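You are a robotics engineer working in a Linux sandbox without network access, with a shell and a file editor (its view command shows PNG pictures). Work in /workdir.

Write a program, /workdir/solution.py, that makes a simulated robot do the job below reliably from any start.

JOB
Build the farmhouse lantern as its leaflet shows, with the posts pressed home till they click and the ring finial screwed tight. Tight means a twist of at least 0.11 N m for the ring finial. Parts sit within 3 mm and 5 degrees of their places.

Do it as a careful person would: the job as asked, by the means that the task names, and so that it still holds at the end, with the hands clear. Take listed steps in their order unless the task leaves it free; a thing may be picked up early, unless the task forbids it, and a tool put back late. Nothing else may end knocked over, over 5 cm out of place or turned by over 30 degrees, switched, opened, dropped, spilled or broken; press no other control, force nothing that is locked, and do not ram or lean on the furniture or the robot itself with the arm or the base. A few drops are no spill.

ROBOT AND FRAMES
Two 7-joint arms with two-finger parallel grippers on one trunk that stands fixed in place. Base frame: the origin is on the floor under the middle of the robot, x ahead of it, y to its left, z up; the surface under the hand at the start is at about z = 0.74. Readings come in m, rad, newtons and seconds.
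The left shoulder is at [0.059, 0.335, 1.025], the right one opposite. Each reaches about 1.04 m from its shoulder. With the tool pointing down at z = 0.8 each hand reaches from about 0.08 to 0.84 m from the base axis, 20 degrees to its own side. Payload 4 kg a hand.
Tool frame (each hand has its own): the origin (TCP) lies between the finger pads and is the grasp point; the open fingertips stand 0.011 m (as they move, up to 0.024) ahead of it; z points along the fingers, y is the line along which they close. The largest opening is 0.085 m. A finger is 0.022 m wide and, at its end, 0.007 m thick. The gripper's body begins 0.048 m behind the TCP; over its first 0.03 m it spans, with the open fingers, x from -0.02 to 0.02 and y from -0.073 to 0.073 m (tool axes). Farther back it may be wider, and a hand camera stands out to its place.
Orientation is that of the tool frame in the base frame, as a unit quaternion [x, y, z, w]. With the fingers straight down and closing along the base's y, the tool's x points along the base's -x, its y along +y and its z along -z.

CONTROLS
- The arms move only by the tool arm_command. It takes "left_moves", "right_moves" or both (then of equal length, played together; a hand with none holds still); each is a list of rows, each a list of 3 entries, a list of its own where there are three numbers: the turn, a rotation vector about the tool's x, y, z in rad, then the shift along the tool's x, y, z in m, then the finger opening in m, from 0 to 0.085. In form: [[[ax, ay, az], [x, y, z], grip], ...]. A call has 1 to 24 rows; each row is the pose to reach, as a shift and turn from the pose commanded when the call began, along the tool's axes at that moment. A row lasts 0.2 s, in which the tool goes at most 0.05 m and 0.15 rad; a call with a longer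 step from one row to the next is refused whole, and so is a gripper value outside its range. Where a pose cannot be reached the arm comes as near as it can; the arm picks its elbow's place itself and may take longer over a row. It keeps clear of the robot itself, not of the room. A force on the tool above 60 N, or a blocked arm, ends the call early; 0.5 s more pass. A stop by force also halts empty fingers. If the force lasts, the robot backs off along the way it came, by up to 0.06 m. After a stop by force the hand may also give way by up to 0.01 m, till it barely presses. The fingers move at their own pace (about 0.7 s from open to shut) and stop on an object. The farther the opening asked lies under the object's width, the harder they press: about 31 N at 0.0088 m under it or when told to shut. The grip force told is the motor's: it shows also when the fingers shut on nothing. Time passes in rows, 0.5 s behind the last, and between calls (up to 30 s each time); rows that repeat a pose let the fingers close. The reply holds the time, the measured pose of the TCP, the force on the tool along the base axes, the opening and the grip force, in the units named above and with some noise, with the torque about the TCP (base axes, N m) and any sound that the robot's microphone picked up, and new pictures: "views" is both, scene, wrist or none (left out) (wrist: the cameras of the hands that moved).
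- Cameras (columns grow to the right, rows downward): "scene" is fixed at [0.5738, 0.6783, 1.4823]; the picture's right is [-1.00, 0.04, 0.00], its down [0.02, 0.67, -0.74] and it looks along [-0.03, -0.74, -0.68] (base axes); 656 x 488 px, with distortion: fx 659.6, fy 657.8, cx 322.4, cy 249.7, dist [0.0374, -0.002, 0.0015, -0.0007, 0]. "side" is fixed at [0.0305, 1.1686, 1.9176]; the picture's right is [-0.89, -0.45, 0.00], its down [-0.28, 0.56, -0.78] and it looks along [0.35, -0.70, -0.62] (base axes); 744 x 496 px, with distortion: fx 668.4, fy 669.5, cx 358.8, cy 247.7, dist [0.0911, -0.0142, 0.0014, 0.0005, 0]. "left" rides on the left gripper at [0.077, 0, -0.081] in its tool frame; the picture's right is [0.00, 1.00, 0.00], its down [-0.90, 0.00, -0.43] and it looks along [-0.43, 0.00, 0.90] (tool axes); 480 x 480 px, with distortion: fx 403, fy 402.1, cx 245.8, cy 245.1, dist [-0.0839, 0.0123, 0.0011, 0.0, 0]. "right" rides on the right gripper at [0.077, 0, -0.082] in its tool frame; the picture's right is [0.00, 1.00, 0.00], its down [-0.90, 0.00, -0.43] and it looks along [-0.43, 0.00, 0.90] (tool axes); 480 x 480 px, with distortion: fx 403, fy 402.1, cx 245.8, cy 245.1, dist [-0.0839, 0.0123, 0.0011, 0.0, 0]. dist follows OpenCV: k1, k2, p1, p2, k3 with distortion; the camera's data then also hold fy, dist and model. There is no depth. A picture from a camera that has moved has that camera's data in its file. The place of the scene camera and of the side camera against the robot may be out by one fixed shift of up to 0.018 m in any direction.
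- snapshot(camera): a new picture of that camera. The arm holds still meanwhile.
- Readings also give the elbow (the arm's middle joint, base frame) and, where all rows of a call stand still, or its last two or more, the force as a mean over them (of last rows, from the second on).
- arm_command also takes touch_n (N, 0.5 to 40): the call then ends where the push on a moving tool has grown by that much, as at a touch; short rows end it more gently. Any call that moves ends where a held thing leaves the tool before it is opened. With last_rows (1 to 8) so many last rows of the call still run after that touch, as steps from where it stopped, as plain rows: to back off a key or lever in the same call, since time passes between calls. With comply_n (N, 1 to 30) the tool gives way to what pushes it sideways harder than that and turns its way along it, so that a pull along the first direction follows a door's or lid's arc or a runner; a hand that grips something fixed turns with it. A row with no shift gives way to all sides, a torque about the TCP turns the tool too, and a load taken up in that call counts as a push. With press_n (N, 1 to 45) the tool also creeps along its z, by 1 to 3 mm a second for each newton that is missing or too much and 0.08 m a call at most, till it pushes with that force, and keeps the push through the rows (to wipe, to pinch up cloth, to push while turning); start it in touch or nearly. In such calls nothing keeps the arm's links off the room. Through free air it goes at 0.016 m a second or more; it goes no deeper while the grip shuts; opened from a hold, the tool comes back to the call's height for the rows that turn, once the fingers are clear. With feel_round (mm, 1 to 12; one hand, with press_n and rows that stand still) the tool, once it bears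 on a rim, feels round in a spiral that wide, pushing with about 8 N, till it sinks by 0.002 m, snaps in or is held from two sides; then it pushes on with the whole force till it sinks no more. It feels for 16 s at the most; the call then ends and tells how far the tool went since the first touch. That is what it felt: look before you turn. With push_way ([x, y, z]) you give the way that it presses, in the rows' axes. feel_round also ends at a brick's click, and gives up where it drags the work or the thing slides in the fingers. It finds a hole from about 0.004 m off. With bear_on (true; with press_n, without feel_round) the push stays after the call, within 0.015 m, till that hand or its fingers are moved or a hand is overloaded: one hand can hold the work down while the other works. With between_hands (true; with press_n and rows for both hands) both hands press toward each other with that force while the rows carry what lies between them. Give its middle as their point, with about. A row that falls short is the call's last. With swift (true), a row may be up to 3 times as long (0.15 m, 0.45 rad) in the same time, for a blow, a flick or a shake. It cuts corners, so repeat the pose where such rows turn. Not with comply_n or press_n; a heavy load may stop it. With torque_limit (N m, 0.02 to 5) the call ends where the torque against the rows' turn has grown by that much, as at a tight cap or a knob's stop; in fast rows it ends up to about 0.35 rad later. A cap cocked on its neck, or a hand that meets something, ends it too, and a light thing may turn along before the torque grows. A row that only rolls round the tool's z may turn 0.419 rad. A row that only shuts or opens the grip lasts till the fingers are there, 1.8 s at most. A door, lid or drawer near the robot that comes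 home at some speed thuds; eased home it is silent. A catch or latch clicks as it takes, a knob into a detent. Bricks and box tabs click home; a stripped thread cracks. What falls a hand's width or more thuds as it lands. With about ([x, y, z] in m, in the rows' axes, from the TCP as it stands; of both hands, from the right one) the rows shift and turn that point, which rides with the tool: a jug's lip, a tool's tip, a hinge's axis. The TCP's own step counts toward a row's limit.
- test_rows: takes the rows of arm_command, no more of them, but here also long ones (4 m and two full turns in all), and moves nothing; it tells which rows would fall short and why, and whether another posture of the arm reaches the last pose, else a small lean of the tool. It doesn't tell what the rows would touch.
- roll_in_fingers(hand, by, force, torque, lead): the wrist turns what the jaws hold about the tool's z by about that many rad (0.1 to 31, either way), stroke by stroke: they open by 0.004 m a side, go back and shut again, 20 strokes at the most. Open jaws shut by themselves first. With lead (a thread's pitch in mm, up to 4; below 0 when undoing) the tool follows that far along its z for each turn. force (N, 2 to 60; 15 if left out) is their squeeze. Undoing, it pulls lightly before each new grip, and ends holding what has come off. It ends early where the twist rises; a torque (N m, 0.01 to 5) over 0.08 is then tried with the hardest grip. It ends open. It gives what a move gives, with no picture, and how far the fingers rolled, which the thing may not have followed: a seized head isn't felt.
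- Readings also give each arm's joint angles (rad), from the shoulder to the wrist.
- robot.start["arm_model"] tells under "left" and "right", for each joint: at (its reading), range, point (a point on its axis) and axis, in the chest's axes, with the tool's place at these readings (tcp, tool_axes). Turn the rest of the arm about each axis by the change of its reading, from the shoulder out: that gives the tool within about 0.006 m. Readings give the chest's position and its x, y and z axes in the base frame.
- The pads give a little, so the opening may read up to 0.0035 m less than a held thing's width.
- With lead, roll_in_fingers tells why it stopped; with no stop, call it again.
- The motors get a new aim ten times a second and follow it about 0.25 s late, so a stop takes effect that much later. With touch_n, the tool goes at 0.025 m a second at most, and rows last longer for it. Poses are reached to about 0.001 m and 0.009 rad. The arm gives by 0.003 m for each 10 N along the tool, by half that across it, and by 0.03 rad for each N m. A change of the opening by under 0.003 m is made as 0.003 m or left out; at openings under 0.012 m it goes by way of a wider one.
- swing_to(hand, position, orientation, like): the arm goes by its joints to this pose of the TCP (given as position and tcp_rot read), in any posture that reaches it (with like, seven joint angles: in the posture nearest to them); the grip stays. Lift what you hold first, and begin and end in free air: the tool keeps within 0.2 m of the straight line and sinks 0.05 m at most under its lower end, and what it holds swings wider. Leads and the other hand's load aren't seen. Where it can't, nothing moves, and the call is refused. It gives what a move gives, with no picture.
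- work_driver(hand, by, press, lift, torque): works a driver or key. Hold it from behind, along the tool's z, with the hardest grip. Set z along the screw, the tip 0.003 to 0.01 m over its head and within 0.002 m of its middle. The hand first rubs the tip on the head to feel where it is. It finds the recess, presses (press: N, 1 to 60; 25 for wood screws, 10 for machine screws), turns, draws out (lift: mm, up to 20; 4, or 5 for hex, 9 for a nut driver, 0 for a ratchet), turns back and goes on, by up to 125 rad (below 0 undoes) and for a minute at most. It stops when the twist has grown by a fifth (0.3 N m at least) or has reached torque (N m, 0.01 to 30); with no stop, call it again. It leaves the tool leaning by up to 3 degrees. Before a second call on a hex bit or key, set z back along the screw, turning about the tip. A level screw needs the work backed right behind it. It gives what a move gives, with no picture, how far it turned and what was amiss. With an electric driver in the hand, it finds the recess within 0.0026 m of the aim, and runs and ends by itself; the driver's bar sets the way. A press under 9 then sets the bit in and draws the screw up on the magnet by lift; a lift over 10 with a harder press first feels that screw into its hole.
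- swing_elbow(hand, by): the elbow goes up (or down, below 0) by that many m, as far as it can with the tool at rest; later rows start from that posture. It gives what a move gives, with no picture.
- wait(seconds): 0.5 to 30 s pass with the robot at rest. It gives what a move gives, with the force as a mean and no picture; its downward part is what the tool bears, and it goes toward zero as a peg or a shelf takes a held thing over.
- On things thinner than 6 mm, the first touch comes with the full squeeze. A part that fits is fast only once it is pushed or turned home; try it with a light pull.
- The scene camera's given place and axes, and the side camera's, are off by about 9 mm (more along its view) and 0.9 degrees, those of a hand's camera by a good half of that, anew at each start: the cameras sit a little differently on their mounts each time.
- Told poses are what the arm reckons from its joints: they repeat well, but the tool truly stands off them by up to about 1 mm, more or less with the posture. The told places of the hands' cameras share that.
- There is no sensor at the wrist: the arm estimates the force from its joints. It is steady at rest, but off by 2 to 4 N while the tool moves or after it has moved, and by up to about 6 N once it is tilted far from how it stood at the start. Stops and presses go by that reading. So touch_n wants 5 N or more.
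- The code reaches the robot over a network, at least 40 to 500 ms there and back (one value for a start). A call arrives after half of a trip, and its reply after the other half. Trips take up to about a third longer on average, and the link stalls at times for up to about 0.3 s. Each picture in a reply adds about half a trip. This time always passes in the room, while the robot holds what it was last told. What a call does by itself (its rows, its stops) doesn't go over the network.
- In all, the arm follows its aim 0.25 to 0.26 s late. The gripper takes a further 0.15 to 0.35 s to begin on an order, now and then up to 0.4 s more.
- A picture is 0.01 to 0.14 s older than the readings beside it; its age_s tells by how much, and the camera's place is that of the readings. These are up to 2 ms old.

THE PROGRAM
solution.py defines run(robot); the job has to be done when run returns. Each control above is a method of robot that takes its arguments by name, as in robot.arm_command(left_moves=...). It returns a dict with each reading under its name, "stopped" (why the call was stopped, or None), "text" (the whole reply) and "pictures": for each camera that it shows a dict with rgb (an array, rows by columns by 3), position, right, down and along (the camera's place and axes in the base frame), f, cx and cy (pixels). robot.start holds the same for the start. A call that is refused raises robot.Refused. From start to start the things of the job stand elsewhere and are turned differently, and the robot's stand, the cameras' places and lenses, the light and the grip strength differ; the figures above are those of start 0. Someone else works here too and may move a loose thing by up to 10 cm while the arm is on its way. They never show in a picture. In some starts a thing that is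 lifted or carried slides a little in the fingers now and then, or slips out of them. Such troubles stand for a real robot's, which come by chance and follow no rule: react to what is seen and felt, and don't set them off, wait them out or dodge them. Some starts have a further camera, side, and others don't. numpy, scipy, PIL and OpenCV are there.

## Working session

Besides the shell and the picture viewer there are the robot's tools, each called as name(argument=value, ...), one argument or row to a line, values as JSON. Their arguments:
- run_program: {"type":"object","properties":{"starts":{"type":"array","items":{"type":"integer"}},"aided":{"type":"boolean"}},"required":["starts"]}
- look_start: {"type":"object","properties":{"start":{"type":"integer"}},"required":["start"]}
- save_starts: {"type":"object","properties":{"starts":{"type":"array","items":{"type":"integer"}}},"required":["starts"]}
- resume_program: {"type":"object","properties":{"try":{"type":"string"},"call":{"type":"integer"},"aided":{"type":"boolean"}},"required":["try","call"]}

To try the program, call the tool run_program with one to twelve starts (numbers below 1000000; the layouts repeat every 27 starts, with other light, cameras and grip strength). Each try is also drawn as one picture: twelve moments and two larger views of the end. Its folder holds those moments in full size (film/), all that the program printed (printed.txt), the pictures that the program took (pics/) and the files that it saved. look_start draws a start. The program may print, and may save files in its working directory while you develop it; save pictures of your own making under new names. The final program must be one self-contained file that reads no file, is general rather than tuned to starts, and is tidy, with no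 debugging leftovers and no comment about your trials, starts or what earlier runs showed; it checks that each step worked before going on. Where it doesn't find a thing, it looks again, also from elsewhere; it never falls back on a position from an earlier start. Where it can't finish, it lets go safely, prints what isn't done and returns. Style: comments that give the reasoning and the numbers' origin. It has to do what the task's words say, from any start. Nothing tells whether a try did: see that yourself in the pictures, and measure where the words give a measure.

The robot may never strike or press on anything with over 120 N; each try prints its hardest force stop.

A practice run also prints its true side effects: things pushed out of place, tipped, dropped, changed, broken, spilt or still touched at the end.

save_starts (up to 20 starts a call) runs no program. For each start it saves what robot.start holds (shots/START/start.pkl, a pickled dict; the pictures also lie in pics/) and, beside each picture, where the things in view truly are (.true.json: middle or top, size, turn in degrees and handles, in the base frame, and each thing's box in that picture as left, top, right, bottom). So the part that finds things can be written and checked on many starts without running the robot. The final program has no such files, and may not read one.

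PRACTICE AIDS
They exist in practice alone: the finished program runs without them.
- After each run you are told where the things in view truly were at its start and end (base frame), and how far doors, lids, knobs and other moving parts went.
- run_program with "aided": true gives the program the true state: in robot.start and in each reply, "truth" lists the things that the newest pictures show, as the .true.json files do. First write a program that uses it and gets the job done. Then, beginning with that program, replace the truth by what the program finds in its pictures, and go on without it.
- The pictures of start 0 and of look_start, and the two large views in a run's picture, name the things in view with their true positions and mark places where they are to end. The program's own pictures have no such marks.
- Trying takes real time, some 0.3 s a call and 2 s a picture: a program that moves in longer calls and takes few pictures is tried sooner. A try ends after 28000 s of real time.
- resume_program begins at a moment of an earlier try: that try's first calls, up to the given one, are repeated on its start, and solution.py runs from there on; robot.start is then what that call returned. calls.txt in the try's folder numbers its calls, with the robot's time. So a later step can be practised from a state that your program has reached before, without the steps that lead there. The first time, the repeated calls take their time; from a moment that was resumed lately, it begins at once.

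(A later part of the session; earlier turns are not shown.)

```bash
cd /workdir; cat src/c_parts.py; cat src/g_plan.py
```

```text
# ------------------------------------------------------------------------------------------
# The kit. All measures are in mm, taken from close pictures of the parts and from the jaws.
# ------------------------------------------------------------------------------------------

PITCH = 52.0          # sockets, dowels and panels lie this far from the lantern's axis
POST_LENGTH = 130.0   # from shoulder to top, without tenon and dowel
CHIMNEY_TOP = 65.3    # above the roof's lip
DISC_SEAT = 66.1      # the disc's underside is rounded off, and stands that much higher
STUD_TOP = 83.0
CORNERS = [(a * PITCH, b * PITCH) for a in (1, -1) for b in (1, -1)]


def base_shape():
    """Origin: the middle of the top face."""
    s = Shape()
    s.loft(rectangle(68, 68, -24), rectangle(68, 68, 0), "high")
    s.loft(circle(27.8, -12), circle(27.8, 0), "high", hole=True)
    for x, y in CORNERS:
        s.loft(rectangle(6.4, 6.4, -12, x, y), rectangle(6.4, 6.4, 0, x, y), "high", hole=True)
    return s


def holder_shape():
    """Both edges of the rim count, or a fit would take the outer one for the inner one."""
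    s = Shape(dark=True)
    s.loft(circle(27, 0), circle(27, 26), "low sides")
    s.dark = False
    s.loft(circle(27, 0), circle(27, 26), "high", solid=False)
    s.loft(circle(24, 4), circle(24, 26), "high", hole=True)
    return s


def wreath_shape():
    s = Shape(dark=True, leaves=4)
    s.torus(37, 8, shift(0, 0, 8), 96)
    return s


def candle_shape():
    s = Shape()
    s.loft(circle(23.4, 0), circle(23.4, 78))
    return s


def post_shape():
    """Origin: the shoulder over the tenon. Each side has a groove 7.2 wide and 4 deep."""
    s = Shape()
    side = np.array([[10, -10, 0], [10, -3.6, 0], [6, -3.6, 0], [6, 3.6, 0], [10, 3.6, 0]])
    loop = np.vstack([apply(turn(Z * k * np.pi / 2), side) for k in range(4)])
    s.loft(loop, loop + Z * POST_LENGTH, solid=False)
    for x, y, _ in rectangle(6.8, 6.8, 0):
        s.solid(box(3.2, 3.2, 0, POST_LENGTH, x, y))
    s.solid(box(6, 6, 0, POST_LENGTH))
    s.loft(rectangle(5.5, 5.5, -11), rectangle(6, 6, 0), "low sides")
    s.loft(circle(4, POST_LENGTH), circle(4, POST_LENGTH + 8), "sides")
    s.solid(circle(4, POST_LENGTH + 8, count=8), circle(2.5, POST_LENGTH + 11, count=8))
    return s


def panel_shape():
    """Origin: the middle of the lower edge; x is across. Bars 10.5 x 6, diagonals 7 x 4."""
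    s = Shape(dark=True)
    outline = np.array([(0, -43.5, 0), (0, 43.5, 0), (0, 45.5, 2), (0, 45.5, 129), (0, -45.5, 129), (0, -45.5, 2)])
    s.loft(outline - 3 * X, outline + 3 * X, solid=False)
    for sign in (1, -1):
        for window in ([(-31, -54), (31, -54), (0, -6.4)], [(35, -47.3), (35, 47.3), (4.2, 0)]):
            loop = np.array([(0, sign * y, 64.5 + sign * z) for y, z in window])
            for i, half in enumerate((3, 2, 2)):
                a, b = loop[i], loop[(i + 1) % 3]
                for face in (X, -X):
                    s.edge(a + half * face, b + half * face, np.cross(X, b - a), face)
        s.solid(box(3, 5, 2, 129, 0, sign * 40.5))
        s.solid(box(3, 43.5, 59.5 + sign * 59.5, 69.5 + sign * 59.5))
        s.solid([(x, sign * y, 64.5 + y * 54.5 / 35.5 + z) for x in (2, -2) for y in (35.5, -35.5) for z in (6.4, -6.4)])
    return s


def frame_shape():
    s = Shape()
    s.loft(rectangle(68, 68, 0), rectangle(68, 68, 12), solid=False)
    s.loft(rectangle(40, 40, 0), rectangle(40, 40, 12), "high", hole=True)
    for x, y in CORNERS:
        s.loft(circle(4.55, 0, x, y), circle(4.55, 12, x, y), "high", hole=True)
    for side in (54, -54):
        s.solid(box(68, 14, 0, 12, 0, side))
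        s.solid(box(14, 68, 0, 12, side, 0))
    return s


def roof_shape():
    """Origin: the middle of the lip's underside."""
    s = Shape(dark=True)
    eave, verge, neck = rectangle(56, 56, 8), rectangle(56, 56, 11.5), rectangle(16, 16, 42)
    s.loft(rectangle(38.7, 38.7, 0), rectangle(38.7, 38.7, 8), "low sides")
    s.loft(eave, verge, "low sides", above=neck)
    s.loft(verge, neck, "low sides", below=eave)
    s.loft(neck, rectangle(16, 16, CHIMNEY_TOP), "high sides")
    s.dark = False
    s.loft(circle(3, CHIMNEY_TOP), circle(3, STUD_TOP - 1), "sides")
    return s


def disc_shape():
    s = Shape()
    s.loft(circle(25, 1), circle(25, 8.5), above=circle(23.5, 10))
    s.loft(circle(25, 8.5), circle(23.5, 10), "high", below=circle(25, 1))
    s.loft(circle(3.5, 0), circle(3.5, 10), "high", hole=True)
    return s


def finial_shape():
    """Origin: the middle of the foot's underside; the ring lies in the x-z plane."""
    s = Shape(dark=True)
    s.torus(18, 3.3, shift(0, 0, 32.3) @ turn(X * np.pi / 2), 48)
    s.loft(circle(11, 0, count=48), circle(8, 13.5, count=48))
    return s


def post_marks():
    """What tells a post's top from its foot: the dowel is thinner than the tenon."""
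    s = Shape(spacing=0.5)
    s.loft(rectangle(5.5, 5.5, -11), rectangle(6, 6, 0), "sides")
    s.loft(circle(4, POST_LENGTH), circle(4, POST_LENGTH + 8), "sides")
    s.solid(box(10, 10, 0, POST_LENGTH))
    return s


def panel_marks():
    """A panel's lower corners are cut off by 2 mm, its upper ones are square."""
    s = Shape(dark=True, spacing=0.3)
    for a, b, normal in (((44, 0.5), (45, 1.5), (1, -1)), ((45.5, 128), (45.5, 128.7), (1, 0)), ((44.5, 129), (45.2, 129), (0, 1))):
        for face in (1, -1):
            for side in (1, -1):
                s.edge((3 * face, side * a[0], a[1]), (3 * face, side * b[0], b[1]), (0, side * normal[0], normal[1]), face * X)
    return s


def candle_marks():
    """The wick."""
    s = Shape(spacing=0.5)
    s.loft(circle(0.8, 80.5, count=12), circle(0.8, 86, count=12), "sides")
    s.solid(circle(23.4, 0, count=24), circle(23.4, 78, count=24))
    return s


def fingertip(opening):
    """How far the fingertips stand ahead of the TCP: they swing on links 57 mm long."""
    return (24 - 57 + np.sqrt(57 ** 2 - (opening / MM / 2 - 6) ** 2)) * MM


class Grasp:
    """T is the tool's pose in the part's frame; cost is how much less sure it is than the best."""

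    def __init__(self, T, width, cost):
        self.T, self.width, self.cost = T, width, cost


def pinch(point, closing, width, bites, leans, approach=-Z, cost=0.0):
    """Grasps that shut along closing on a point, with the fingertips so far beyond it (the first
    of the bites is best), and the hand leaning about that line by these degrees, either way."""
    grasps = []
    for way in (closing, -closing):
        square = pose(np.c_[np.cross(way, approach), way, approach], np.array(point) * MM)
        for lean in sorted({sign * lean for lean in leans for sign in (1, -1)}):
            for rank, bite in enumerate(bites):
                T = square @ turn(Y * lean * DEG) @ shift(0, 0, bite * MM - fingertip(width * MM))
                grasps.append(Grasp(T, width * MM, cost + 0.5 * rank + (lean / 25) ** 2))
    return grasps


class Kind:
    """What is known of one sort of part beforehand.
    turns:   how many turns about its z leave it the same (0: it is round)
    rests:   the directions in it that can point down when it lies still, the proper one first
    grasps:  those in which it can be set into the lantern
    lifts:   further grasps, for when it has fallen over
    entry:   how far above its seat it first meets the lantern
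    feet:    the points that meet the lantern first
    early:   how far above its seat the way straight down ends
    play:    how far it can sit off the middle of its seat
    cant:    by how many degrees it can lean there, which helps an arm at full stretch
    marks:   the details that tell its ends apart, if they look alike from afar"""

    def __init__(self, name, shape, colour, turns, rests, grasps=(), lifts=(), entry=0.0, feet=((0, 0, 0),), early=0.0,
                 play=0.5, cant=3.0, marks=None):
        self.name, self.shape, self.colour, self.turns, self.marks = name, shape, colour, turns, marks
        self.grasps, self.lifts = list(grasps), list(lifts) + list(grasps)
        self.rests = [swing(unit(down), -Z) for down in rests]
        self.entry, self.feet, self.early, self.play = entry * MM, np.array(feet) * MM, early * MM, play * MM
        self.cant = cant * DEG
        self.spins = np.array([turn(Z * 2 * np.pi * k / (turns or 24)) for k in range(turns or 24)])

    @property
    def on_board(self):
        """Lots of ways to leave it on the bare board, the best lot first. What is tall and thin stands
        only in a rack; if the hand can't lay it flat, it is leant over and let go. What lies is
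        easiest to take again if its top points away from the robot."""
        size, yaws = np.ptp(self.shape.corners, axis=0), [turn(Z * yaw * DEG) for yaw in range(0, 360, 30)]
        lying = [yaw @ rest for yaw in yaws for rest in self.rests[1:]]
        lots = [[T for T in lying if unit(T[:2, 2])[0] > 0.4], lying]
        if size[2] < 4 * size.min():
            return [yaws[:12 // (self.turns or 12)]] + [lot for lot in lots if lot]
        return lots + [[yaw @ turn(Y * lean * DEG) for yaw in yaws] for lean in (65, 40)]

    def upended(self, T):
        return T @ turn_about(self.shape.middle, X * np.pi)

    def nearest(self, T, like):
        """The pose that puts the part where T does, turned about its axis to be most like another."""
        yaw = yaw_of(inv(T) @ like)
        return T @ turn(Z * (yaw - wrap(yaw, 2 * np.pi / self.turns) if self.turns else yaw))


SLIGHT, STEEP = (0, 7, 14, 22), (0, 7, 14, 22, 30, 40, 50)

BASE = Kind("base", base_shape(), "white", 4, [-Z])
HOLDER = Kind("candle holder", holder_shape(), "black", 0, [-Z, X],
              pinch((0, 0, 21), Y, 54, (5, 3), SLIGHT),
              pinch((0, 0, 13), Y, 54, (8,), STEEP, X) + pinch((0, 0, 5), Y, 54, (4,), STEEP, Z),
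              entry=12, play=0.8)
# The finger inside the wreath meets the holder's rim, so the wreath drops the last 12.5 mm.
WREATH = Kind("wreath", wreath_shape(), "green", 0, [-Z],
              pinch((0, 37, 8), Y, 18, (4, 2.5), SLIGHT), entry=16, early=12.5, play=3)
CANDLE = Kind("candle", candle_shape(), "white", 0, [-Z, X],
              pinch((0, 0, 58), Y, 46.7, (16, 10), STEEP),
              pinch((0, 0, 14), Y, 46.7, (10,), SLIGHT, X) + pinch((0, 0, 45), Y, 46.7, (10,), STEEP, X),
              entry=22.5, marks=candle_marks())
POST = Kind("post", post_shape(), "white", 4, [-Z, X],
            pinch((0, 0, 110), Y, 20, (18,), STEEP),
            pinch((0, 0, 45), Y, 20, (7, 4), SLIGHT, X) + pinch((0, 0, 20), Y, 20, (6, 3), SLIGHT, X, cost=1),
            entry=11, feet=[(0, 0, -11)], play=0.3, marks=post_marks())
PANEL = Kind("panel", panel_shape(), "black", 2, [-Z, X],
             pinch((0, 0, 122), X, 6, (14,), STEEP),
             pinch((0, 0, 5), Z, 10, (2,), (0,), X, cost=1) + pinch((0, 40.5, 55), Y, 10, (2,), (0,), X)
             + pinch((0, -40.5, 55), Y, 10, (2,), (0,), X),
             entry=POST_LENGTH, feet=[(0, 43, 0), (0, -43, 0)], marks=panel_marks())
FRAME = Kind("top frame", frame_shape(), "white", 4, [-Z],
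             pinch((0, 54, 7), Y, 28, (3.5, 1.5, 0), SLIGHT + (30,)),
             entry=11, feet=[(x, y, 0) for x, y in CORNERS])
ROOF = Kind("roof", roof_shape(), "black", 4, [-Z, (0.8, 0, 0.6)],
            pinch((0, 0, 56), Y, 32, (8, 5), STEEP + (65, 80, 95)),
            entry=8, feet=rectangle(38, 38, 0), play=1.2)
DISC = Kind("disc", disc_shape(), "white", 0, [-Z],
            pinch((0, 0, 5), Y, 50, (5, 3, 1.5), SLIGHT), entry=STUD_TOP - DISC_SEAT)
# The finial is taken from above by the faces of its ring; where it lies, across the ring, to be
# set on from the side. Lying, it tips by 9 degrees. Its thread begins 1.1 mm inside its foot.
RING = 32.3 * Z
ASTRIDE = pinch(RING, Y, 6.6, (17,), (0,))
ACROSS = [grasp for skew in (0, 15, -15, 30, -30, 40, -40)
          for grasp in pinch(RING, apply(turn(Y * skew * DEG), X), 42.6, (4, 3, 2), (0, 9, 18), Y, cost=1 + abs(skew) / 30)]
# In a tight corner it is lifted by the wire, with one finger in the ring, whose pad bears on its edges.
TIPPED = turn(X * 8.8 * DEG)
BY_WIRE = [grasp for way in (apply(turn(Y * skew * DEG), Z) for skew in range(-120, 121, 30))
           for grasp in pinch(RING + 15.5 * way, apply(TIPPED, way), 11.5, (3, 2, 1.2), (0, 12), apply(TIPPED, Y), cost=3)]
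# With the camera on the side of its foot, the hand would meet the roof.
FINIAL = Kind("ring finial", finial_shape(), "black", 2, [-Z, apply(TIPPED, Y)],
              ASTRIDE + [grasp for grasp in ACROSS if grasp.T[2, 0] > 0],
              BY_WIRE + [grasp for grasp in ACROSS if grasp.T[2, 0] < 0],
              entry=1.1, play=0.3, cant=4.5)


# ------------------------------------------------------------------------------------------
# Choosing ways and grasps
# ------------------------------------------------------------------------------------------

CLEAR = 25 * MM   # swings begin and end this far from everything: the arm's model is good to 6 mm


class Way:
    """A straight way from a tight place into the clear, and the least gap of the hand along it."""

    def __init__(self, tools, joints, gap):
        self.tools, self.joints, self.gap = tools, joints, gap


class Space:
    """The room as one hand finds it, with a given opening and perhaps a load (solids, and their
    pose in the tool's frame)."""

    LEVERS = np.array([1.0, 1.0, 0.75, 0.75, 0.45, 0.45, 0.15])   # how far a joint's radian moves things

    def __init__(self, hand, room, opening, load=None):
        self.hand, self.room, self.solids, self.load = hand, room, hand_solids(opening), load

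    def gaps(self, tool, places, enough=CLEAR):
        """The gap of the robot's own parts, and that of the load too. The arm keeps 15 mm more."""
        arm = self.room.distances(self.hand.balls(places, tool)).min() - self.hand.GIRTH - 15 * MM
        own = self.room.gap(self.solids, tool, min(arm, enough))
        return own, self.room.gap(self.load.solids, tool @ self.load.T, own) if self.load else own

    def gap(self, tool, joints):
        return self.gaps(tool, self.hand.forward(joints)[0][0])[1]

    def way_out(self, tool, joints, direction, pivot=None, least=0.0, worst=0.0):
        """The way along a direction till all is clear, at least so far. None if the arm can't
        follow it or the hand's gap falls under worst."""
        steps = np.arange(0, 0.3, 8 * MM)[:, None] * direction
        tools = np.array([shift(step) @ tool for step in steps])
        tools = self.hand.eased(tools, steps + (tool[:3, 3] if pivot is None else pivot), 25 * DEG)
        tightest = CLEAR
        for k, T in enumerate(tools):
            joints = self.hand.following(T, joints)
            if joints is None:
                return None
            own, both = self.gaps(T, self.hand.forward(joints)[0][0])
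            tightest = min(tightest, own)
            if tightest < worst:
                return None
            if both >= CLEAR and norm(steps[k]) >= least:
                return Way(list(tools[:k + 1]), joints, tightest)
        return None

    def free(self, start, goal, margin):
        """Whether a swing is clear, and direct enough for swing_to to make it as one."""
        places, tools = self.hand.forward(np.linspace(start, goal, int(np.abs(goal - start) @ self.LEVERS / 0.01) + 2))
        path = tools[:, :3, 3]
        chord = path[-1] - path[0]
        nearest = path[0] + np.clip((path - path[0]) @ chord / (chord @ chord + 1e-9), 0, 1)[:, None] * chord
        if norm(path - nearest).max() > 0.16 or path[:, 2].min() < min(path[0, 2], path[-1, 2]) - 0.035:
            return False
        # Nothing on the hand moves faster than the corners of a box round it and its load.
        corners = np.einsum("nij,kj->nki", tools[:, :3, :3], box(0.1, 0.1, -0.3, 0.15)) + path[:, None]
        gone = np.r_[0, np.cumsum(norm(np.diff(corners, axis=0)).max(1))]
        k = 0
        while k < len(tools):
            gap = self.gaps(tools[k], places[k], 0.07)[1]
            if gap < margin:
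                return False
            k = max(k + 1, np.searchsorted(gone, gone[k] + gap - margin + 6 * MM) - 1)
        return True

    def route(self, start, goal):
        """The postures to swing through, by way of raised and drawn-in ones where need be, or None."""
        first, last = (self.gap(self.hand.forward(q)[1][0], q) for q in (start, goal))
        if last < 14 * MM:
            return None
        margin = min(15 * MM, first - 5 * MM, last - 5 * MM)
        if self.free(start, goal, margin):
            return [goal]
        ends = np.array([start, (start + goal) / 2, goal])
        lifts = [(0, -up, 0, bend, 0, 0, 0) for up, bend in ((0, 0), (0.15, 0.08), (0.35, 0.1), (0.6, 0.2), (0.5, 0.5))]
        chance = np.random.default_rng(0).normal((0, -0.3, 0, 0.2, 0, 0, 0), (0.2, 0.15, 0.1, 0.2, 0.2, 0.3, 0.2), (8, 7))
        vias = [self.hand.parked, *(ends[:, None] + np.vstack([lifts, chance])).reshape(-1, 7)]
        for q, tool in zip(ends, self.hand.forward(ends)[1]):
            vias += [self.hand.following(self.hand.eased(raised(tool, up), tool[:3, 3] + up * Z, 30 * DEG), q) for up in (0.06, 0.12, 0.2)]
        vias = np.array([q for q in vias if q is not None])
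        # swing_to finds no way to a straight wrist, nor to an arm that is folded up against the trunk.
        vias[:, 5], vias[:, 3] = np.copysign(np.maximum(np.abs(vias[:, 5]), 0.5), vias[:, 5]), vias[:, 3].clip(0.3, 2.1)
        stops = [start, goal] + [q for q, tool in zip(vias, self.hand.forward(vias)[1])
                                 if (np.abs(q) < self.hand.limits - 0.05).all() and self.gap(tool, q) >= CLEAR
                                 and all(np.abs(q - shunned).max() > 0.2 for shunned in self.hand.shunned)]

        def effort(i, j):
            return (i != j) * (1 + np.abs(stops[i] - stops[j]).max())

        queue, reached = [(0.0, 0.0, [0])], set()
        while queue:
            _, spent, path = heapq.heappop(queue)
            here = path[-1]
            if here in reached or (here and not self.free(stops[path[-2]], stops[here], margin)):
                continue
            if here == 1:
                return [stops[k] for k in path[1:]]
            reached.add(here)
            for k in set(range(len(stops))) - reached:
                heapq.heappush(queue, (spent + effort(here, k) + effort(k, 1), spent + effort(here, k), path + [k]))
        return None


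class Stance:
    """A hand at a part: the part's pose T (turned to suit the grasp), the opening of the empty
    fingers, the way back along them, and the way up with the part."""

    def __init__(self, T, opening, back, up, cost):
        self.T, self.opening, self.back, self.up, self.cost = T, opening, back, up, cost


class Site:
    """A place where a hand is to take or leave a part, which is to go straight up or down for so far."""

    SLACKS = ((10 * MM, 0.0), (6 * MM, 0.3), (3.5 * MM, 1.0))   # between pad and part, and the cost of so little

    def __init__(self, hand, kind, grasps, T, straight, bodies, cant=1):
        self.hand, self.kind, self.grasps, self.poses = hand, kind, grasps, T @ kind.spins
        self.without, self.within = Room(bodies), Room(bodies + [Body(kind.shape.solids, T)])
        self.pivot = apply(T, kind.feet.mean(0))
        self.tools = self.poses[None] @ np.array([grasp.T for grasp in grasps])[:, None]
        ways = np.stack([self.tools, raised(self.tools, straight)], 2)
        leant = hand.eased(ways, self.pivot + np.outer([0, straight], Z), cant * kind.cant)
        joints, strains = hand.postures(leant.reshape(-1, 2, 4, 4))
        self.joints = joints[:, 0].reshape(len(grasps), -1, 7)
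        self.strains = strains.reshape(len(grasps), -1) + 2 * np.abs(leant - ways).max((2, 3, 4)) / DEG
        self.chosen = {}

    def appraise(self, g, s):
        grasp, tool, joints = self.grasps[g], self.tools[g, s], self.joints[g, s]
        load = Body(self.kind.shape.solids, inv(grasp.T))
        # One miss may be chance; two in one place mean that something unknown is in the way.
        misses = sum(np.less(apart(tool, miss), (15 * MM, 20 * DEG)).all() for miss in self.hand.misses)
        if misses >= 2 or Space(self.hand, self.without, grasp.width).gap(tool, joints) < 0.8 * MM:
            return None
        options = []
        for slack, cost in self.SLACKS:
            opening = min(grasp.width + 2 * slack, WIDE_OPEN)
            gap = Space(self.hand, self.within, opening).gap(tool, joints)
            options += [(cost + tightness(gap), opening)] * bool(gap > 0.8 * MM)
        for cost, opening in sorted(options):
            back = Space(self.hand, self.within, opening).way_out(tool, joints, -tool[:3, 2], least=70 * MM, worst=0.8 * MM)
            if back:
                up = Space(self.hand, self.without, grasp.width, load).way_out(tool, joints, Z, self.pivot, worst=0.8 * MM)
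                return up and Stance(self.poses[s], opening, back, up, self.strains[g, s] + cost + tightness(up.gap))
        return None

    def best(self, g):
        """A good stance for a grasp. None costs less than its strain, which ends the search."""
        if g not in self.chosen:
            best = None
            for tried, s in enumerate(np.argsort(self.strains[g])):
                if self.strains[g, s] >= (best.cost - 0.1 * tried if best else np.inf):
                    break
                stance = self.appraise(g, s)
                if stance and (best is None or stance.cost < best.cost):
                    best = stance
            self.chosen[g] = best
        return self.chosen[g]


def tightness(gap):
    """Poses of parts are good to about 1 mm, so gaps begin to matter at 4 mm."""
    return (max(4 * MM - gap, 0) / (2 * MM)) ** 2


class Plan:
    """Which hand takes which part how, and how it leaves it."""

    def __init__(self, hand, part, grasp, take, leave):
        self.hand, self.part, self.grasp, self.take, self.leave = hand, part, grasp, take, leave


def crossing(scene, hand, part):
    """A hand that reaches across the lantern is in the other's way."""
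    return 2.0 * ((part.T[1, 3] - scene.base.T[1, 3]) * hand.side < -0.08)


def best_plan(scene, hands, parts, grasps, goals, straight):
    """The cheapest plan to bring one of these parts to one of these poses, or None."""
    kind, choices = parts[0].kind, []
    for hand in hands:
        ends = [Site(hand, kind, grasps, goal, straight, scene.obstacles(*parts[:len(parts) == 1])) for goal in goals]
        for part in parts:
            origin = Site(hand, kind, grasps, part.T, 20 * MM, scene.obstacles(part))
            choices += [(crossing(scene, hand, part) + grasp.cost, origin.strains[g].min() + end.strains[g].min(), g, part, origin, end)
                        for end in ends for g, grasp in enumerate(grasps)]
    best, least = None, np.inf
    for cost, strain, g, part, origin, end in sorted(choices, key=lambda choice: choice[0] + choice[1]):
        if cost + strain >= least - 0.2:
            break
        take = origin.best(g)
        leave = take and end.best(g)
        if leave and cost + take.cost + leave.cost < least:
            best, least = Plan(origin.hand, part, grasps[g], take, leave), cost + take.cost + leave.cost
    return best


def held_plan(scene, hand, goals, straight):
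    """The cheapest plan to leave what a hand holds, as it holds it, at one of these poses, or None.
    With no other grip to choose, the part may lean twice as far as usual."""
    part = hand.load
    grasp = Grasp(inv(part.local), part.width, 0.0)
    stances = [Site(hand, part.kind, [grasp], goal, straight, scene.obstacles(part), cant=2).best(0) for goal in goals]
    leave = min(filter(None, stances), key=lambda stance: stance.cost, default=None)
    return leave and Plan(hand, part, grasp, None, leave)


def meetings(hands, grips, middle):
    """Poses of a part at which both hands, in these grips, reach it at ease from their own sides,
    with the joint angles of both. Low ones come first, since a fall from there does less harm."""
    left, right = grips if hands[0].side > 0 else grips[::-1]
    facing = swing(left[:3, 2] - right[:3, 2], -Y) @ shift(-middle)
    places = [(x, y, z) for x in (0.42, 0.52) for y in (-0.2, 0, 0.2) for z in (0.92, 1.02, 1.12)]
    poses = np.array([shift(place) @ turn(Y * roll * DEG) @ facing for place in places for roll in range(0, 360, 30)])
    (one, strain), (two, other_strain) = (hand.postures((poses @ grip)[:, None]) for hand, grip in zip(hands, grips))
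    costs = strain + other_strain + 8 * poses[:, 2, 3]
    return [(poses[k], one[k, 0], two[k, 0]) for k in np.argsort(costs)[:40] if np.isfinite(costs[k])]


def handover_plans(scene, hands, part, goal, straight):
    """Two plans, in which one hand lifts a fallen part and the other takes it over; or None."""
    kind, bodies, pairs = part.kind, scene.obstacles(part), []

    def stances(hand, grasps, T, height):
        site = Site(hand, kind, grasps, T, height, bodies)
        found = [(grasp, site.best(g)) for g, grasp in enumerate(grasps) if grasp.cost < 4.1]
        return sorted(((grasp.cost + stance.cost, grasp, stance) for grasp, stance in found if stance), key=lambda f: f[0])

    for both in (hands, hands[::-1]):
        firsts = stances(both[0], kind.lifts, part.T, 20 * MM)[:12]
        seconds = stances(both[1], kind.grasps, goal, straight)[:8] if firsts else []
        pairs += [(a[0] + b[0], both, a, b, spin) for a in firsts for b in seconds for spin in kind.spins[::1 if kind.turns else 3]]
    for _, (giver, taker), (_, first, take), (_, second, leave), spin in sorted(pairs, key=lambda pair: pair[0]):
        grips = first.T, spin @ second.T
        shut = first.width, second.width
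        open_ = [min(width + 14 * MM, WIDE_OPEN) for width in shut]
        if any(Room([Body(hand_solids(a), grips[0])]).gap(hand_solids(b), grips[1], CLEAR) < 4 * MM
               for a, b in (shut, (shut[0], open_[1]), (open_[0], shut[1]))):
            continue
        for T, *joints in meetings((giver, taker), grips, kind.shape.middle):
            tools, held = [T @ grip for grip in grips], Body(kind.shape.solids, T)
            if Space(giver, Room(bodies), shut[0], Body(held.solids, inv(grips[0]))).gap(tools[0], joints[0]) < CLEAR:
                continue

            def way(k, hand, other, padding, worst):
                room = Room(bodies + [held] + other.limbs(joints[1 - k], tools[1 - k], shut[1 - k], padding))
                return Space(hand, room, open_[k]).way_out(tools[k], joints[k], -tools[k][:3, 2], least=70 * MM, worst=worst)

            back = way(0, giver, taker, 0.0, 2 * MM) and way(1, taker, giver, 0.0, 2 * MM) and way(1, taker, giver, 20 * MM, -np.inf)
            if back:
                return (Plan(giver, part, first, take, Stance(T, open_[0], None, Way(tools[:1], joints[0], CLEAR), 0.0)),
                        Plan(taker, part, second, Stance(T @ spin, open_[1], back, None, 0.0), leave))
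    return None
```

```bash
cd /workdir; cat src/i_work.py
```

```text
# ------------------------------------------------------------------------------------------
# Getting about, looking round, taking and leaving parts
# ------------------------------------------------------------------------------------------

TOUCH = 6   # N; the force estimate wanders by up to 4 N in a move


class Worker:
    """Both hands and what they know of the table."""

    def __init__(self, robot):
        self.line = Robot(robot)
        self.hands = self.left, self.right = self.line.hands
        self.scene = Scene(table_height=0.74)
        self.glimpses = []   # close views in which a part wasn't where it was thought to be
        self.first_views = [hand.view(hand.lens) for hand in self.hands]

    # -- moving --

    def space(self, hand, others=None, opening=None):
        """The room of a hand. others stands for the other arm, if that is not to be taken as it is."""
        load = hand.load and Body(hand.load.kind.shape.solids, hand.load.local)
        bodies = self.scene.obstacles(hand.load) + (hand.other.bodies(20 * MM) if others is None else others)
        return Space(hand, Room(bodies), hand.opening if opening is None else opening, load)

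    def get_clear(self, hand):
        """Draw a hand out of a tight place: straight up with a load, else as best it goes."""
        space = self.space(hand, hand.other.bodies())
        if space.gap(hand.T, hand.joints) > CLEAR - 5 * MM:
            return
        back = -hand.T[:3, 2]
        pivot = apply(hand.load.T, hand.load.kind.feet.mean(0)) if hand.load else None
        ways = [space.way_out(hand.T, hand.joints, direction, pivot, worst=-np.inf)
                for direction in ([Z] if hand.load else [back, Z, unit(back + Z)])]
        way = max(filter(None, ways), key=lambda way: way.gap, default=None)
        hand.play(way.tools[1:] if way else [raised(hand.T, k * 10 * MM) for k in range(1, 9)])

    def travel(self, hand, tool, joints, make_room=True):
        """Bring a hand to a pose in the clear, parking the other one if that is in the way."""
        for attempt in range(4):
            self.get_clear(hand)
            route = self.space(hand).route(hand.joints, joints)
            if make_room and (route is None or attempt == 2):
                self.park(hand.other)
                route = self.space(hand).route(hand.joints, joints)
            if route is None:
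                break
            if len(route) == 1 and np.abs(joints - hand.joints).max() < 0.25:
                hand.glide(tool)
            else:
                all(hand.swing_to(T, via) for T, via in zip([*hand.forward(route)[1][:-1], tool], route))
            if np.less(apart(hand.T, tool), (8 * MM, 3 * DEG)).all():
                return
        raise NoWay(f"the {hand.name} hand has no clear way")

    def park(self, hand):
        if not hand.is_parked:
            self.travel(hand, hand.forward(hand.parked)[1][0], hand.parked, make_room=False)

    def reach_in(self, tools, costs, opening, favourite):
        """Lower the empty fingers of the hand that can do it best to one of these poses. Returns that hand."""
        choices = [(cost + (hand is not favourite), tool, joints, hand) for hand in self.hands
                   for cost, tool, joints in self.reachable(hand, tools, costs)]
        for _, tool, joints, hand in sorted(choices, key=lambda choice: choice[0]):
            way = self.space(hand, [], opening).way_out(tool, joints, Z, worst=0.5 * MM)
            if way:
                self.get_clear(hand)
                hand.grip(opening)
                if self.space(hand, opening=opening).way_out(tool, joints, Z, worst=way.gap - 0.1 * MM) is None:
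                    self.park(hand.other)
                self.travel(hand, way.tools[-1], way.joints)
                if hand.glide(tool, step=4 * MM, touch_n=TOUCH):
                    raise Mishap("the fingers met something on their way down")
                return hand
        raise Mishap("no hand reaches there")

    @staticmethod
    def reachable(hand, tools, costs):
        """Those of the poses that a hand reaches, with their joint angles and whole cost, cheapest first."""
        joints, strains = hand.postures(np.array(tools)[:, None])
        costs = strains + costs + 0.15 * np.abs(joints[:, 0] - hand.joints).max(1)
        return [(costs[k], tools[k], joints[k, 0]) for k in np.argsort(costs) if np.isfinite(costs[k])]

    # -- looking round --

    def see(self, target, distance=0.45, yaw=0, lean=25, hand=None):
        """A view of a point from about this side, by default with the free hand on its side; [] if there is none."""
        hand = hand or (self.left if target[1] > self.scene.board[1, 3] + 0.05 else self.right)
        hand = hand.other if hand.load else hand
        changes = np.array([(d, y, n) for d in (0, 1, 2) for y in (-2, -1, 0, 1, 2) for n in (-1, 0, 1, 2)])
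        tools = [hand.aimed(target, distance + 0.05 * d, (yaw + 20 * y) * DEG, (lean + 10 * n) * DEG) for d, y, n in changes]
        space = self.space(hand, others=[], opening=WIDE_OPEN)
        clear = (choice for choice in self.reachable(hand, tools, (changes ** 2).sum(1)) if space.gap(*choice[1:]) >= CLEAR)
        for _, tool, joints in islice(clear, 0, 12, 4):
            if self.post(hand, tool, joints):
                return [hand.look()]
        return []

    def post(self, hand, tool, joints, make_room=True):
        """Bring a free hand to a place from which it is to look. False if it can't get there."""
        self.get_clear(hand)
        hand.grip(WIDE_OPEN)
        try:
            self.travel(hand, tool, joints, make_room)
        except NoWay:
            return False
        return True

    def sweeps(self, near=None):
        """Views of the table, a few at a time, each lot from other sides than the last. The cameras
        take in 0.5 m from a height of 0.45 m."""
        if near is not None:
            yield self.see(np.array([*near[:2], self.scene.board[2, 3]]), 0.4)
        for x, yaw, lean in ((0, 0, 25), (-0.12, 40, 35), (0.08, -40, 45)):
            yield sum((self.see(apply(self.scene.board, (x, y, 0)), 0.45, yaw, lean) for y in (-0.32, -0.05, 0.25)), [])

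    def survey(self):
        """Find the base, calibrate the cameras on it, and find the other parts."""
        scene = self.scene
        views = list(self.first_views)
        scene.parts, scene.base = [], None
        for wide in self.sweeps():
            if found := scene.seek(BASE, wide, scene.LIKELY):
                break
        else:
            raise Mishap("the base is not to be seen")
        scene.base = Part(BASE, found[0])
        scene.parts.append(scene.base)
        for hand in self.hands[::-1]:
            for yaw, lean in ((-70, 55), (20, 10)):
                views += self.see(scene.base.T[:3, 3], 0.33, hand.side * yaw, lean, hand)
        if scene.calibrate(wide + views) < 0.5:
            raise Mishap("the views of the base disagree")
        scene.find_board(wide + views)
        scene.take_stock(wide)
        self.search()

    def search(self, views=(), near=None):
        """Look for the missing parts, from more and more sides. Meanwhile the hands keep high."""
        scene, views, sweeps = self.scene, list(views), self.sweeps(near)
        while scene.missing() and (lot := next(sweeps, None)) is not None:
            views += lot
            for part in scene.loose():
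                if any(scene.gone(part, view) for view in lot):
                    scene.parts.remove(part)
            scene.take_stock(views, fallen=True)
        scene.take_stock(views, [scene.POSSIBLE], fallen=True)
        scene.wary = False

    def find_lantern(self):
        """Look at the lantern from two sides and follow it, if it has been moved. Returns the views."""
        scene = self.scene
        target = scene.base.T[:3, 3] + 0.05 * Z
        views = self.see(target, 0.4, -50, 50) + self.see(target, 0.4, 50, 50)
        if not (scene.follow_lantern(views) or scene.follow_lantern(views + self.see(target, 0.55, 0, 15))):
            raise Mishap("the lantern is not to be seen")
        return views

    def strike(self, part):
        """Strike a part from the scene, to be looked for again."""
        self.scene.last_seen = part.middle
        self.scene.parts.remove(part)
        if part.host in self.hands:
            part.host.load = None

    def lose(self, part, why):
        """Give up a try at a part. Unless it is held, where it lies is now in doubt."""
        if part.host not in self.hands:
            self.strike(part)
        raise Mishap(why)

    def check_on(self, part, *views):
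        """Bring a loose part's pose up to date, and make sure that the others in view lie as they did."""
        scene, kind = self.scene, part.kind
        T, edges, _ = scene.refine_askew(kind, part.T, views, [part], spread=2.5 * MM)
        if edges < 0.3 or edges < 0.55 and verdict(scene.scans(views, kind, part), kind.shape, T)[0] < 0.5:
            self.glimpses = list(views)
            self.lose(part, f"the {kind.name} is no longer where it was")
        if kind is PANEL and tilt_of(T) < 10 * DEG:
            # The hand sees it edge-on, so the fit wanders along the slot, in which it has no play.
            T = T @ shift(-(inv(part.T) @ T)[1, 3] * Y)
        part.local = T
        if kind.marks and tilt_of(T) > 30 * DEG:
            part.proof += scene.way_round(part, views)
            if part.proof < 0:
                part.local, part.proof = kind.upended(T), -part.proof
        for other in scene.loose():
            if other is not part and any(scene.gone(other, view) for view in views):
                self.lose(other, f"the {other.kind.name} is no longer where it was")

    def examine(self, part):
        """Look closely at a part that has turned up again: from above, and at the end that faces the robot."""
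        along = wrap(heading(part.T[:3, 2]), np.pi) / DEG * (tilt_of(part.T) > 30 * DEG)
        if views := self.see(part.middle, 0.22) + self.see(part.middle, 0.22, along, 60):
            self.check_on(part, *views)

    # -- taking --

    def approach(self, plan):
        self.get_clear(plan.hand)
        plan.hand.grip(plan.take.opening)
        self.travel(plan.hand, plan.take.back.tools[-1], plan.take.back.joints, make_room=plan.part.host not in self.hands)

    def close_on(self, plan, look):
        """Close in on a part and shut the fingers, looking again on the way, since someone may move it."""
        hand, part, grasp = plan.hand, plan.part, plan.grasp

        def square():
            return part.kind.nearest(part.T, plan.take.T) @ grasp.T

        def miss(why):
            hand.shunned.append(hand.joints)
            hand.misses.append(square())
            hand.grip(plan.take.opening)
            self.lose(part, f"the fingers {why} the {part.kind.name}")

        for back in (42 * MM, 0, 0):
            look()
            tool = hand.eased(backed(square(), back), part.T[:3, 3], part.kind.cant)
            if apart(hand.T, tool)[0] > 1 * MM and hand.glide(tool, step=5 * MM, touch_n=TOUCH + 2):
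                break
        # Round a flat part the fingertips come within 1 mm of the board, and may touch it.
        if back or apart(hand.T, tool)[0] > 2.2 * MM:
            miss("met something on the way to")
        hand.grip(0.0)
        if not grasp.width - 3.5 * MM < hand.opening < grasp.width + 3 * MM:
            miss("didn't shut on")
        # The pads have centred and squared the part; along them it stays where it was.
        off = to_six(inv(hand.T) @ square())
        part.host, part.local, part.width = hand, from_six(off * [0, 1, 0, 1, 0, 1]) @ inv(grasp.T), hand.opening
        hand.load = part

    def take(self, plan):
        part = plan.part

        def look():
            self.check_on(part, plan.hand.look())
            if apart(part.kind.nearest(part.T, plan.take.T), plan.take.T)[1] > 9 * DEG:
                raise Askew(f"the {part.kind.name} lies otherwise than it seemed from afar")

        self.close_on(plan, look)
        self.get_clear(plan.hand)

    def hand_over(self, first, second, seat):
        """Lift a part with one hand and pass it to the other."""
        giver, part = first.hand, first.part

        def look():
            part.local = self.gauge_held(part, seat, [giver.look(), giver.other.look()]).grip

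        self.approach(first)
        self.take(first)
        self.park(second.hand)
        self.travel(giver, first.leave.up.tools[-1], first.leave.up.joints)
        self.approach(second)
        self.close_on(second, look)
        giver.load = None
        giver.grip(first.leave.opening)
        giver.glide(backed(giver.T, 70 * MM), step=8 * MM)
        self.park(giver)

    def aside_plan(self, part):
        """A plan to put a part on a bare spot of the board, upright if a hand can manage that."""
        scene, kind = self.scene, part.kind
        for side in sorted((-0.22, 0.0, 0.22), key=lambda side: abs(side - part.T[1, 3] + scene.board[1, 3])):
            spots = [spot for view in self.see(apply(scene.board, (-0.03, side, 0))) for spot in scene.bare_spots(view)]
            for poses in kind.on_board:
                goals = [scene.resting(kind, shift(spot) @ T @ shift(-kind.shape.middle)) for spot in spots for T in poses]
                plan = held_plan(scene, part.host, goals, 10 * MM) if part.host else best_plan(scene, self.hands, [part], kind.lifts, goals, 10 * MM)
                if plan:
                    return plan
        raise NoWay(f"the {kind.name} can't be put on a bare spot")

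    def move_aside(self, part):
        """Put a part, held or not, on a bare spot of the board."""
        plan = self.aside_plan(part)
        hand = plan.hand
        if not part.host:
            self.approach(plan)
            self.take(plan)
        self.travel(hand, plan.leave.up.tools[-1], plan.leave.up.joints)
        down = plan.leave.T @ inv(part.local)
        if not hand.glide(raised(down, 4 * MM), step=2.5 * MM, touch_n=TOUCH):
            hand.glide(raised(down, -2 * MM), step=1 * MM, touch_n=TOUCH)
        self.let_go(hand, plan.leave.opening)
        part.local = plan.leave.T
        self.check_on(part, hand.look())

    # -- setting in --

    def viewpoint(self, plan, seat, ways):
        """Where the free hand sees best how the part meets its seat, out of the way of these moves."""
        hand, observer, kind = plan.hand, plan.hand.other, seat.kind
        passing = [body for way in ways for T in way.tools[::6] + way.tools[-1:]
                   for body in hand.limbs(way.joints, T, plan.leave.opening, 20 * MM)]
        passing += [Body(kind.shape.solids, T @ inv(plan.grasp.T)) for T in plan.leave.up.tools[::5]]
        passing += [Body(ROLLING_HAND, plan.leave.up.tools[0], 20 * MM)] * (plan.part.host is self.scene.base)
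        space = self.space(observer, passing, WIDE_OPEN)
        over = raised(plan.leave.T, kind.entry - kind.early + 3 * MM)
        target, held = apply(over, kind.feet.mean(0)), over @ plan.grasp.T
        screens = hand.limbs(plan.leave.up.joints, held, plan.grasp.width)
        own = View(hand.lens, [held, hand.mount], [Body(finger_solids(int(plan.grasp.width / MM)), held)])
        gauge = Gauge(self.scene, seat, plan.part, (held, inv(plan.grasp.T)))
        tools = [observer.aimed(target, distance, yaw * DEG, lean * DEG)
                 for distance in (0.2, 0.27, 0.35) for yaw in range(-120, 121, 20) for lean in (55, 75, 95)]
        best, least = None, np.inf
        for cost, tool, joints in self.reachable(observer, [observer.T] + tools, np.r_[-0.5, np.zeros(len(tools))]):
            if cost < min(least - 2, 6) and space.gap(tool, joints) >= CLEAR:
                side = View(observer.lens, [tool, observer.mount], screens + [Body(finger_solids(85), tool)])
                cost += gauge.doubt([own, side]) / (0.03 * MM) + gauge.doubt([side]) / (0.6 * MM)
                if cost < least:
                    best, least = (tool, joints), cost
        return best

    def watch(self, plan, seat, ways):
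        """Post the free hand beside the seat, or park it if it can't stand anywhere there."""
        observer = plan.hand.other
        for _ in range(3):
            viewpoint = self.viewpoint(plan, seat, ways)
            if viewpoint and (apart(viewpoint[0], observer.T)[0] < 2 * MM or self.post(observer, *viewpoint, make_room=False)):
                return
            if viewpoint:
                observer.shunned.append(viewpoint[1])
        self.park(observer)

    def gauge_held(self, part, seat, views):
        """Measure how a held part sits in the fingers. True fits agree by 0.55 to 1, false ones by
        less. Most parts stay as they were taken, so a fit that has slid must be clearly better;
        only the finial rolls readily, which takes its foot a long way."""
        corners, far = part.kind.shape.corners, (20 if part.kind is FINIAL else 2.5) * MM

        def gauge(grip, reach):
            return Gauge(self.scene, seat, part, (views[0].chain[0], grip)).measure(views, reach)

        def merit(fitted):
            slide = norm(apply(fitted.grip, corners) - apply(part.local, corners)).max()
            return fitted.agreement - 0.4 * (1 - fitted.agreement) * ramp(slide, far / 2, far)

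        best = max(gauge(part.local, 2.5), gauge(part.local, 7), key=merit)
        if best.agreement < 0.9:
            slid = max((gauge(grip, 4) for grip in slid_grips(views, part, part.local, 5)), key=merit)
            if merit(slid) > merit(best) + 0.02:
                best = gauge(slid.grip, 3)
        if best.agreement < 0.35:
            raise Mishap(f"the {part.kind.name} isn't in the fingers as it was")
        return best

    def align(self, part, seat):
        """Measure a held part against its seat."""
        views, before = [part.host.look(), part.host.other.look()], self.scene.base.T
        gauge = self.gauge_held(part, seat, views)
        if gauge.lantern < 0.75 and self.scene.follow_lantern(views):
            gauge = self.gauge_held(part, seat, views)
        if gauge.lantern < 0.55 or apart(before, self.scene.base.T)[0] > 15 * MM:
            raise Mishap("the lantern is no longer where it was")
        gauge.adopt()

    def holding(self, part, seat, height):
        """The tool pose that holds a part so high over its seat."""
        goal = raised(seat.home(part.T), height)
        return part.host.eased(goal @ inv(part.local), apply(goal, part.kind.feet.mean(0)), 20 * DEG)

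    def height(self, part, seat):
        return seat.error(part.T)[2, 3]

    def lower(self, part, seat, end):
        """Move a held part along its seat's axis. True if it touched something."""
        start = self.height(part, seat)
        heights = np.linspace(start, end, int(abs(start - end) / (5 * MM)) + 2)[1:]
        return part.host.glide(*[self.holding(part, seat, height) for height in heights], touch_n=TOUCH)

    def seated(self, part, seat, entries):
        """Whether a held part is nearer to its seat than to the rim. After a touch the hand gives way by
        up to 2 mm. The finial has only 1.1 mm to go, so if it ends alike time and again, that is its seat."""
        kind = part.kind
        leeway = 0.3 * MM * max(entries - 1, 0) * (kind is FINIAL)
        return self.height(part, seat) < kind.early + min(0.55 * (kind.entry - kind.early), 4.2 * MM) + leeway

    def sink(self, part, seat, aside):
        """Lower a part from just over the rim till it touches: slowly past the rim and onto the seat.
        Arm and pads give by 1 mm for each newton, so the way goes on for 6 mm and more beyond either.
        It is one call, since a touch counts from the call's start."""
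        kind = part.kind
        past = kind.entry - 6 * MM
        heights = np.r_[np.linspace(kind.entry + 0.5 * MM, past, 6), np.arange(past, 3 * MM, -20 * MM)[1:], np.arange(min(3 * MM, past), -9 * MM, -1.5 * MM)]
        heights = np.unique(heights.clip(kind.early or None, np.inf))[::-1]
        part.host.play([shift(aside * (height >= past)) @ self.holding(part, seat, height) for height in heights], touch_n=TOUCH)

    def insert(self, part, seat):
        """Each entry meets the rim with its own chance error, so a second one mostly goes in where the
        first didn't; they spiral outward, since the measure itself may be 1.5 mm off. The part may
        slide in the fingers at a touch, so only a new measure tells whether it is in."""
        hand, over, clicks = part.host, part.kind.entry + 4 * MM, self.line.clicks
        hand.glide(self.holding(part, seat, self.height(part, seat)), step=5 * MM)
        self.lower(part, seat, over)
        for attempt in range(10):
            self.align(part, seat)
            if self.seated(part, seat, attempt) or self.line.clicks > clicks:
                return
            if self.height(part, seat) < over - 3 * MM:
                self.lower(part, seat, over)
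            aside = 0.55 * MM * np.sqrt(attempt) * level(2.4 * attempt + yaw_of(seat.T))
            hand.glide(shift(aside) @ self.holding(part, seat, over - 2 * MM), step=2 * MM)
            self.sink(part, seat, aside)
        if not seat.holds(part.T):
            raise Mishap(f"the {part.kind.name} doesn't go in")

    def let_go(self, hand, opening):
        """Open, and draw back along the fingers."""
        hand.load.pass_to(None)
        hand.load = None
        hand.grip(opening)
        self.get_clear(hand)

    def gauge_free(self, part, seat, views, bar=0.4):
        """Measure a part that stands at or near its seat. False if it isn't there."""
        def merit(gauge):
            """The edges of an empty seat can look like the part's, but then it is sunk into it, or lacks its colour."""
            T = product(gauge.chains[part])
            return gauge.agreement * (seat.error(T)[2, 3] > -4.5 * MM and self.scene.coloured(part, T, views))

        def measure():
            gauges = [Gauge(self.scene, seat, part, near=part.T).measure(views, 2.5)]
            for T in seat.guesses(part.T):
                gauges.append(Gauge(self.scene, seat, part, near=T).measure(views, 6))
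                # False fits agree by 0.5 at most; the more guesses have failed, the less is asked.
                if max(gauge.agreement for gauge in gauges) > 0.67 - 0.01 * len(gauges):
                    break
            return max(gauges, key=merit)

        best = measure()
        if best.lantern < 0.75 and self.scene.follow_lantern(views):
            best = measure()
        found = merit(best) > bar
        if found:
            best.adopt()
        return found

    def count_in(self, part, seat):
        """From now on a part that sits right goes with the base."""
        T = part.T
        part.host, part.anchor, part.place = self.scene.base, seat.anchor, inv(seat.anchor.T) @ seat.home(T)
        part.settle(T)
```

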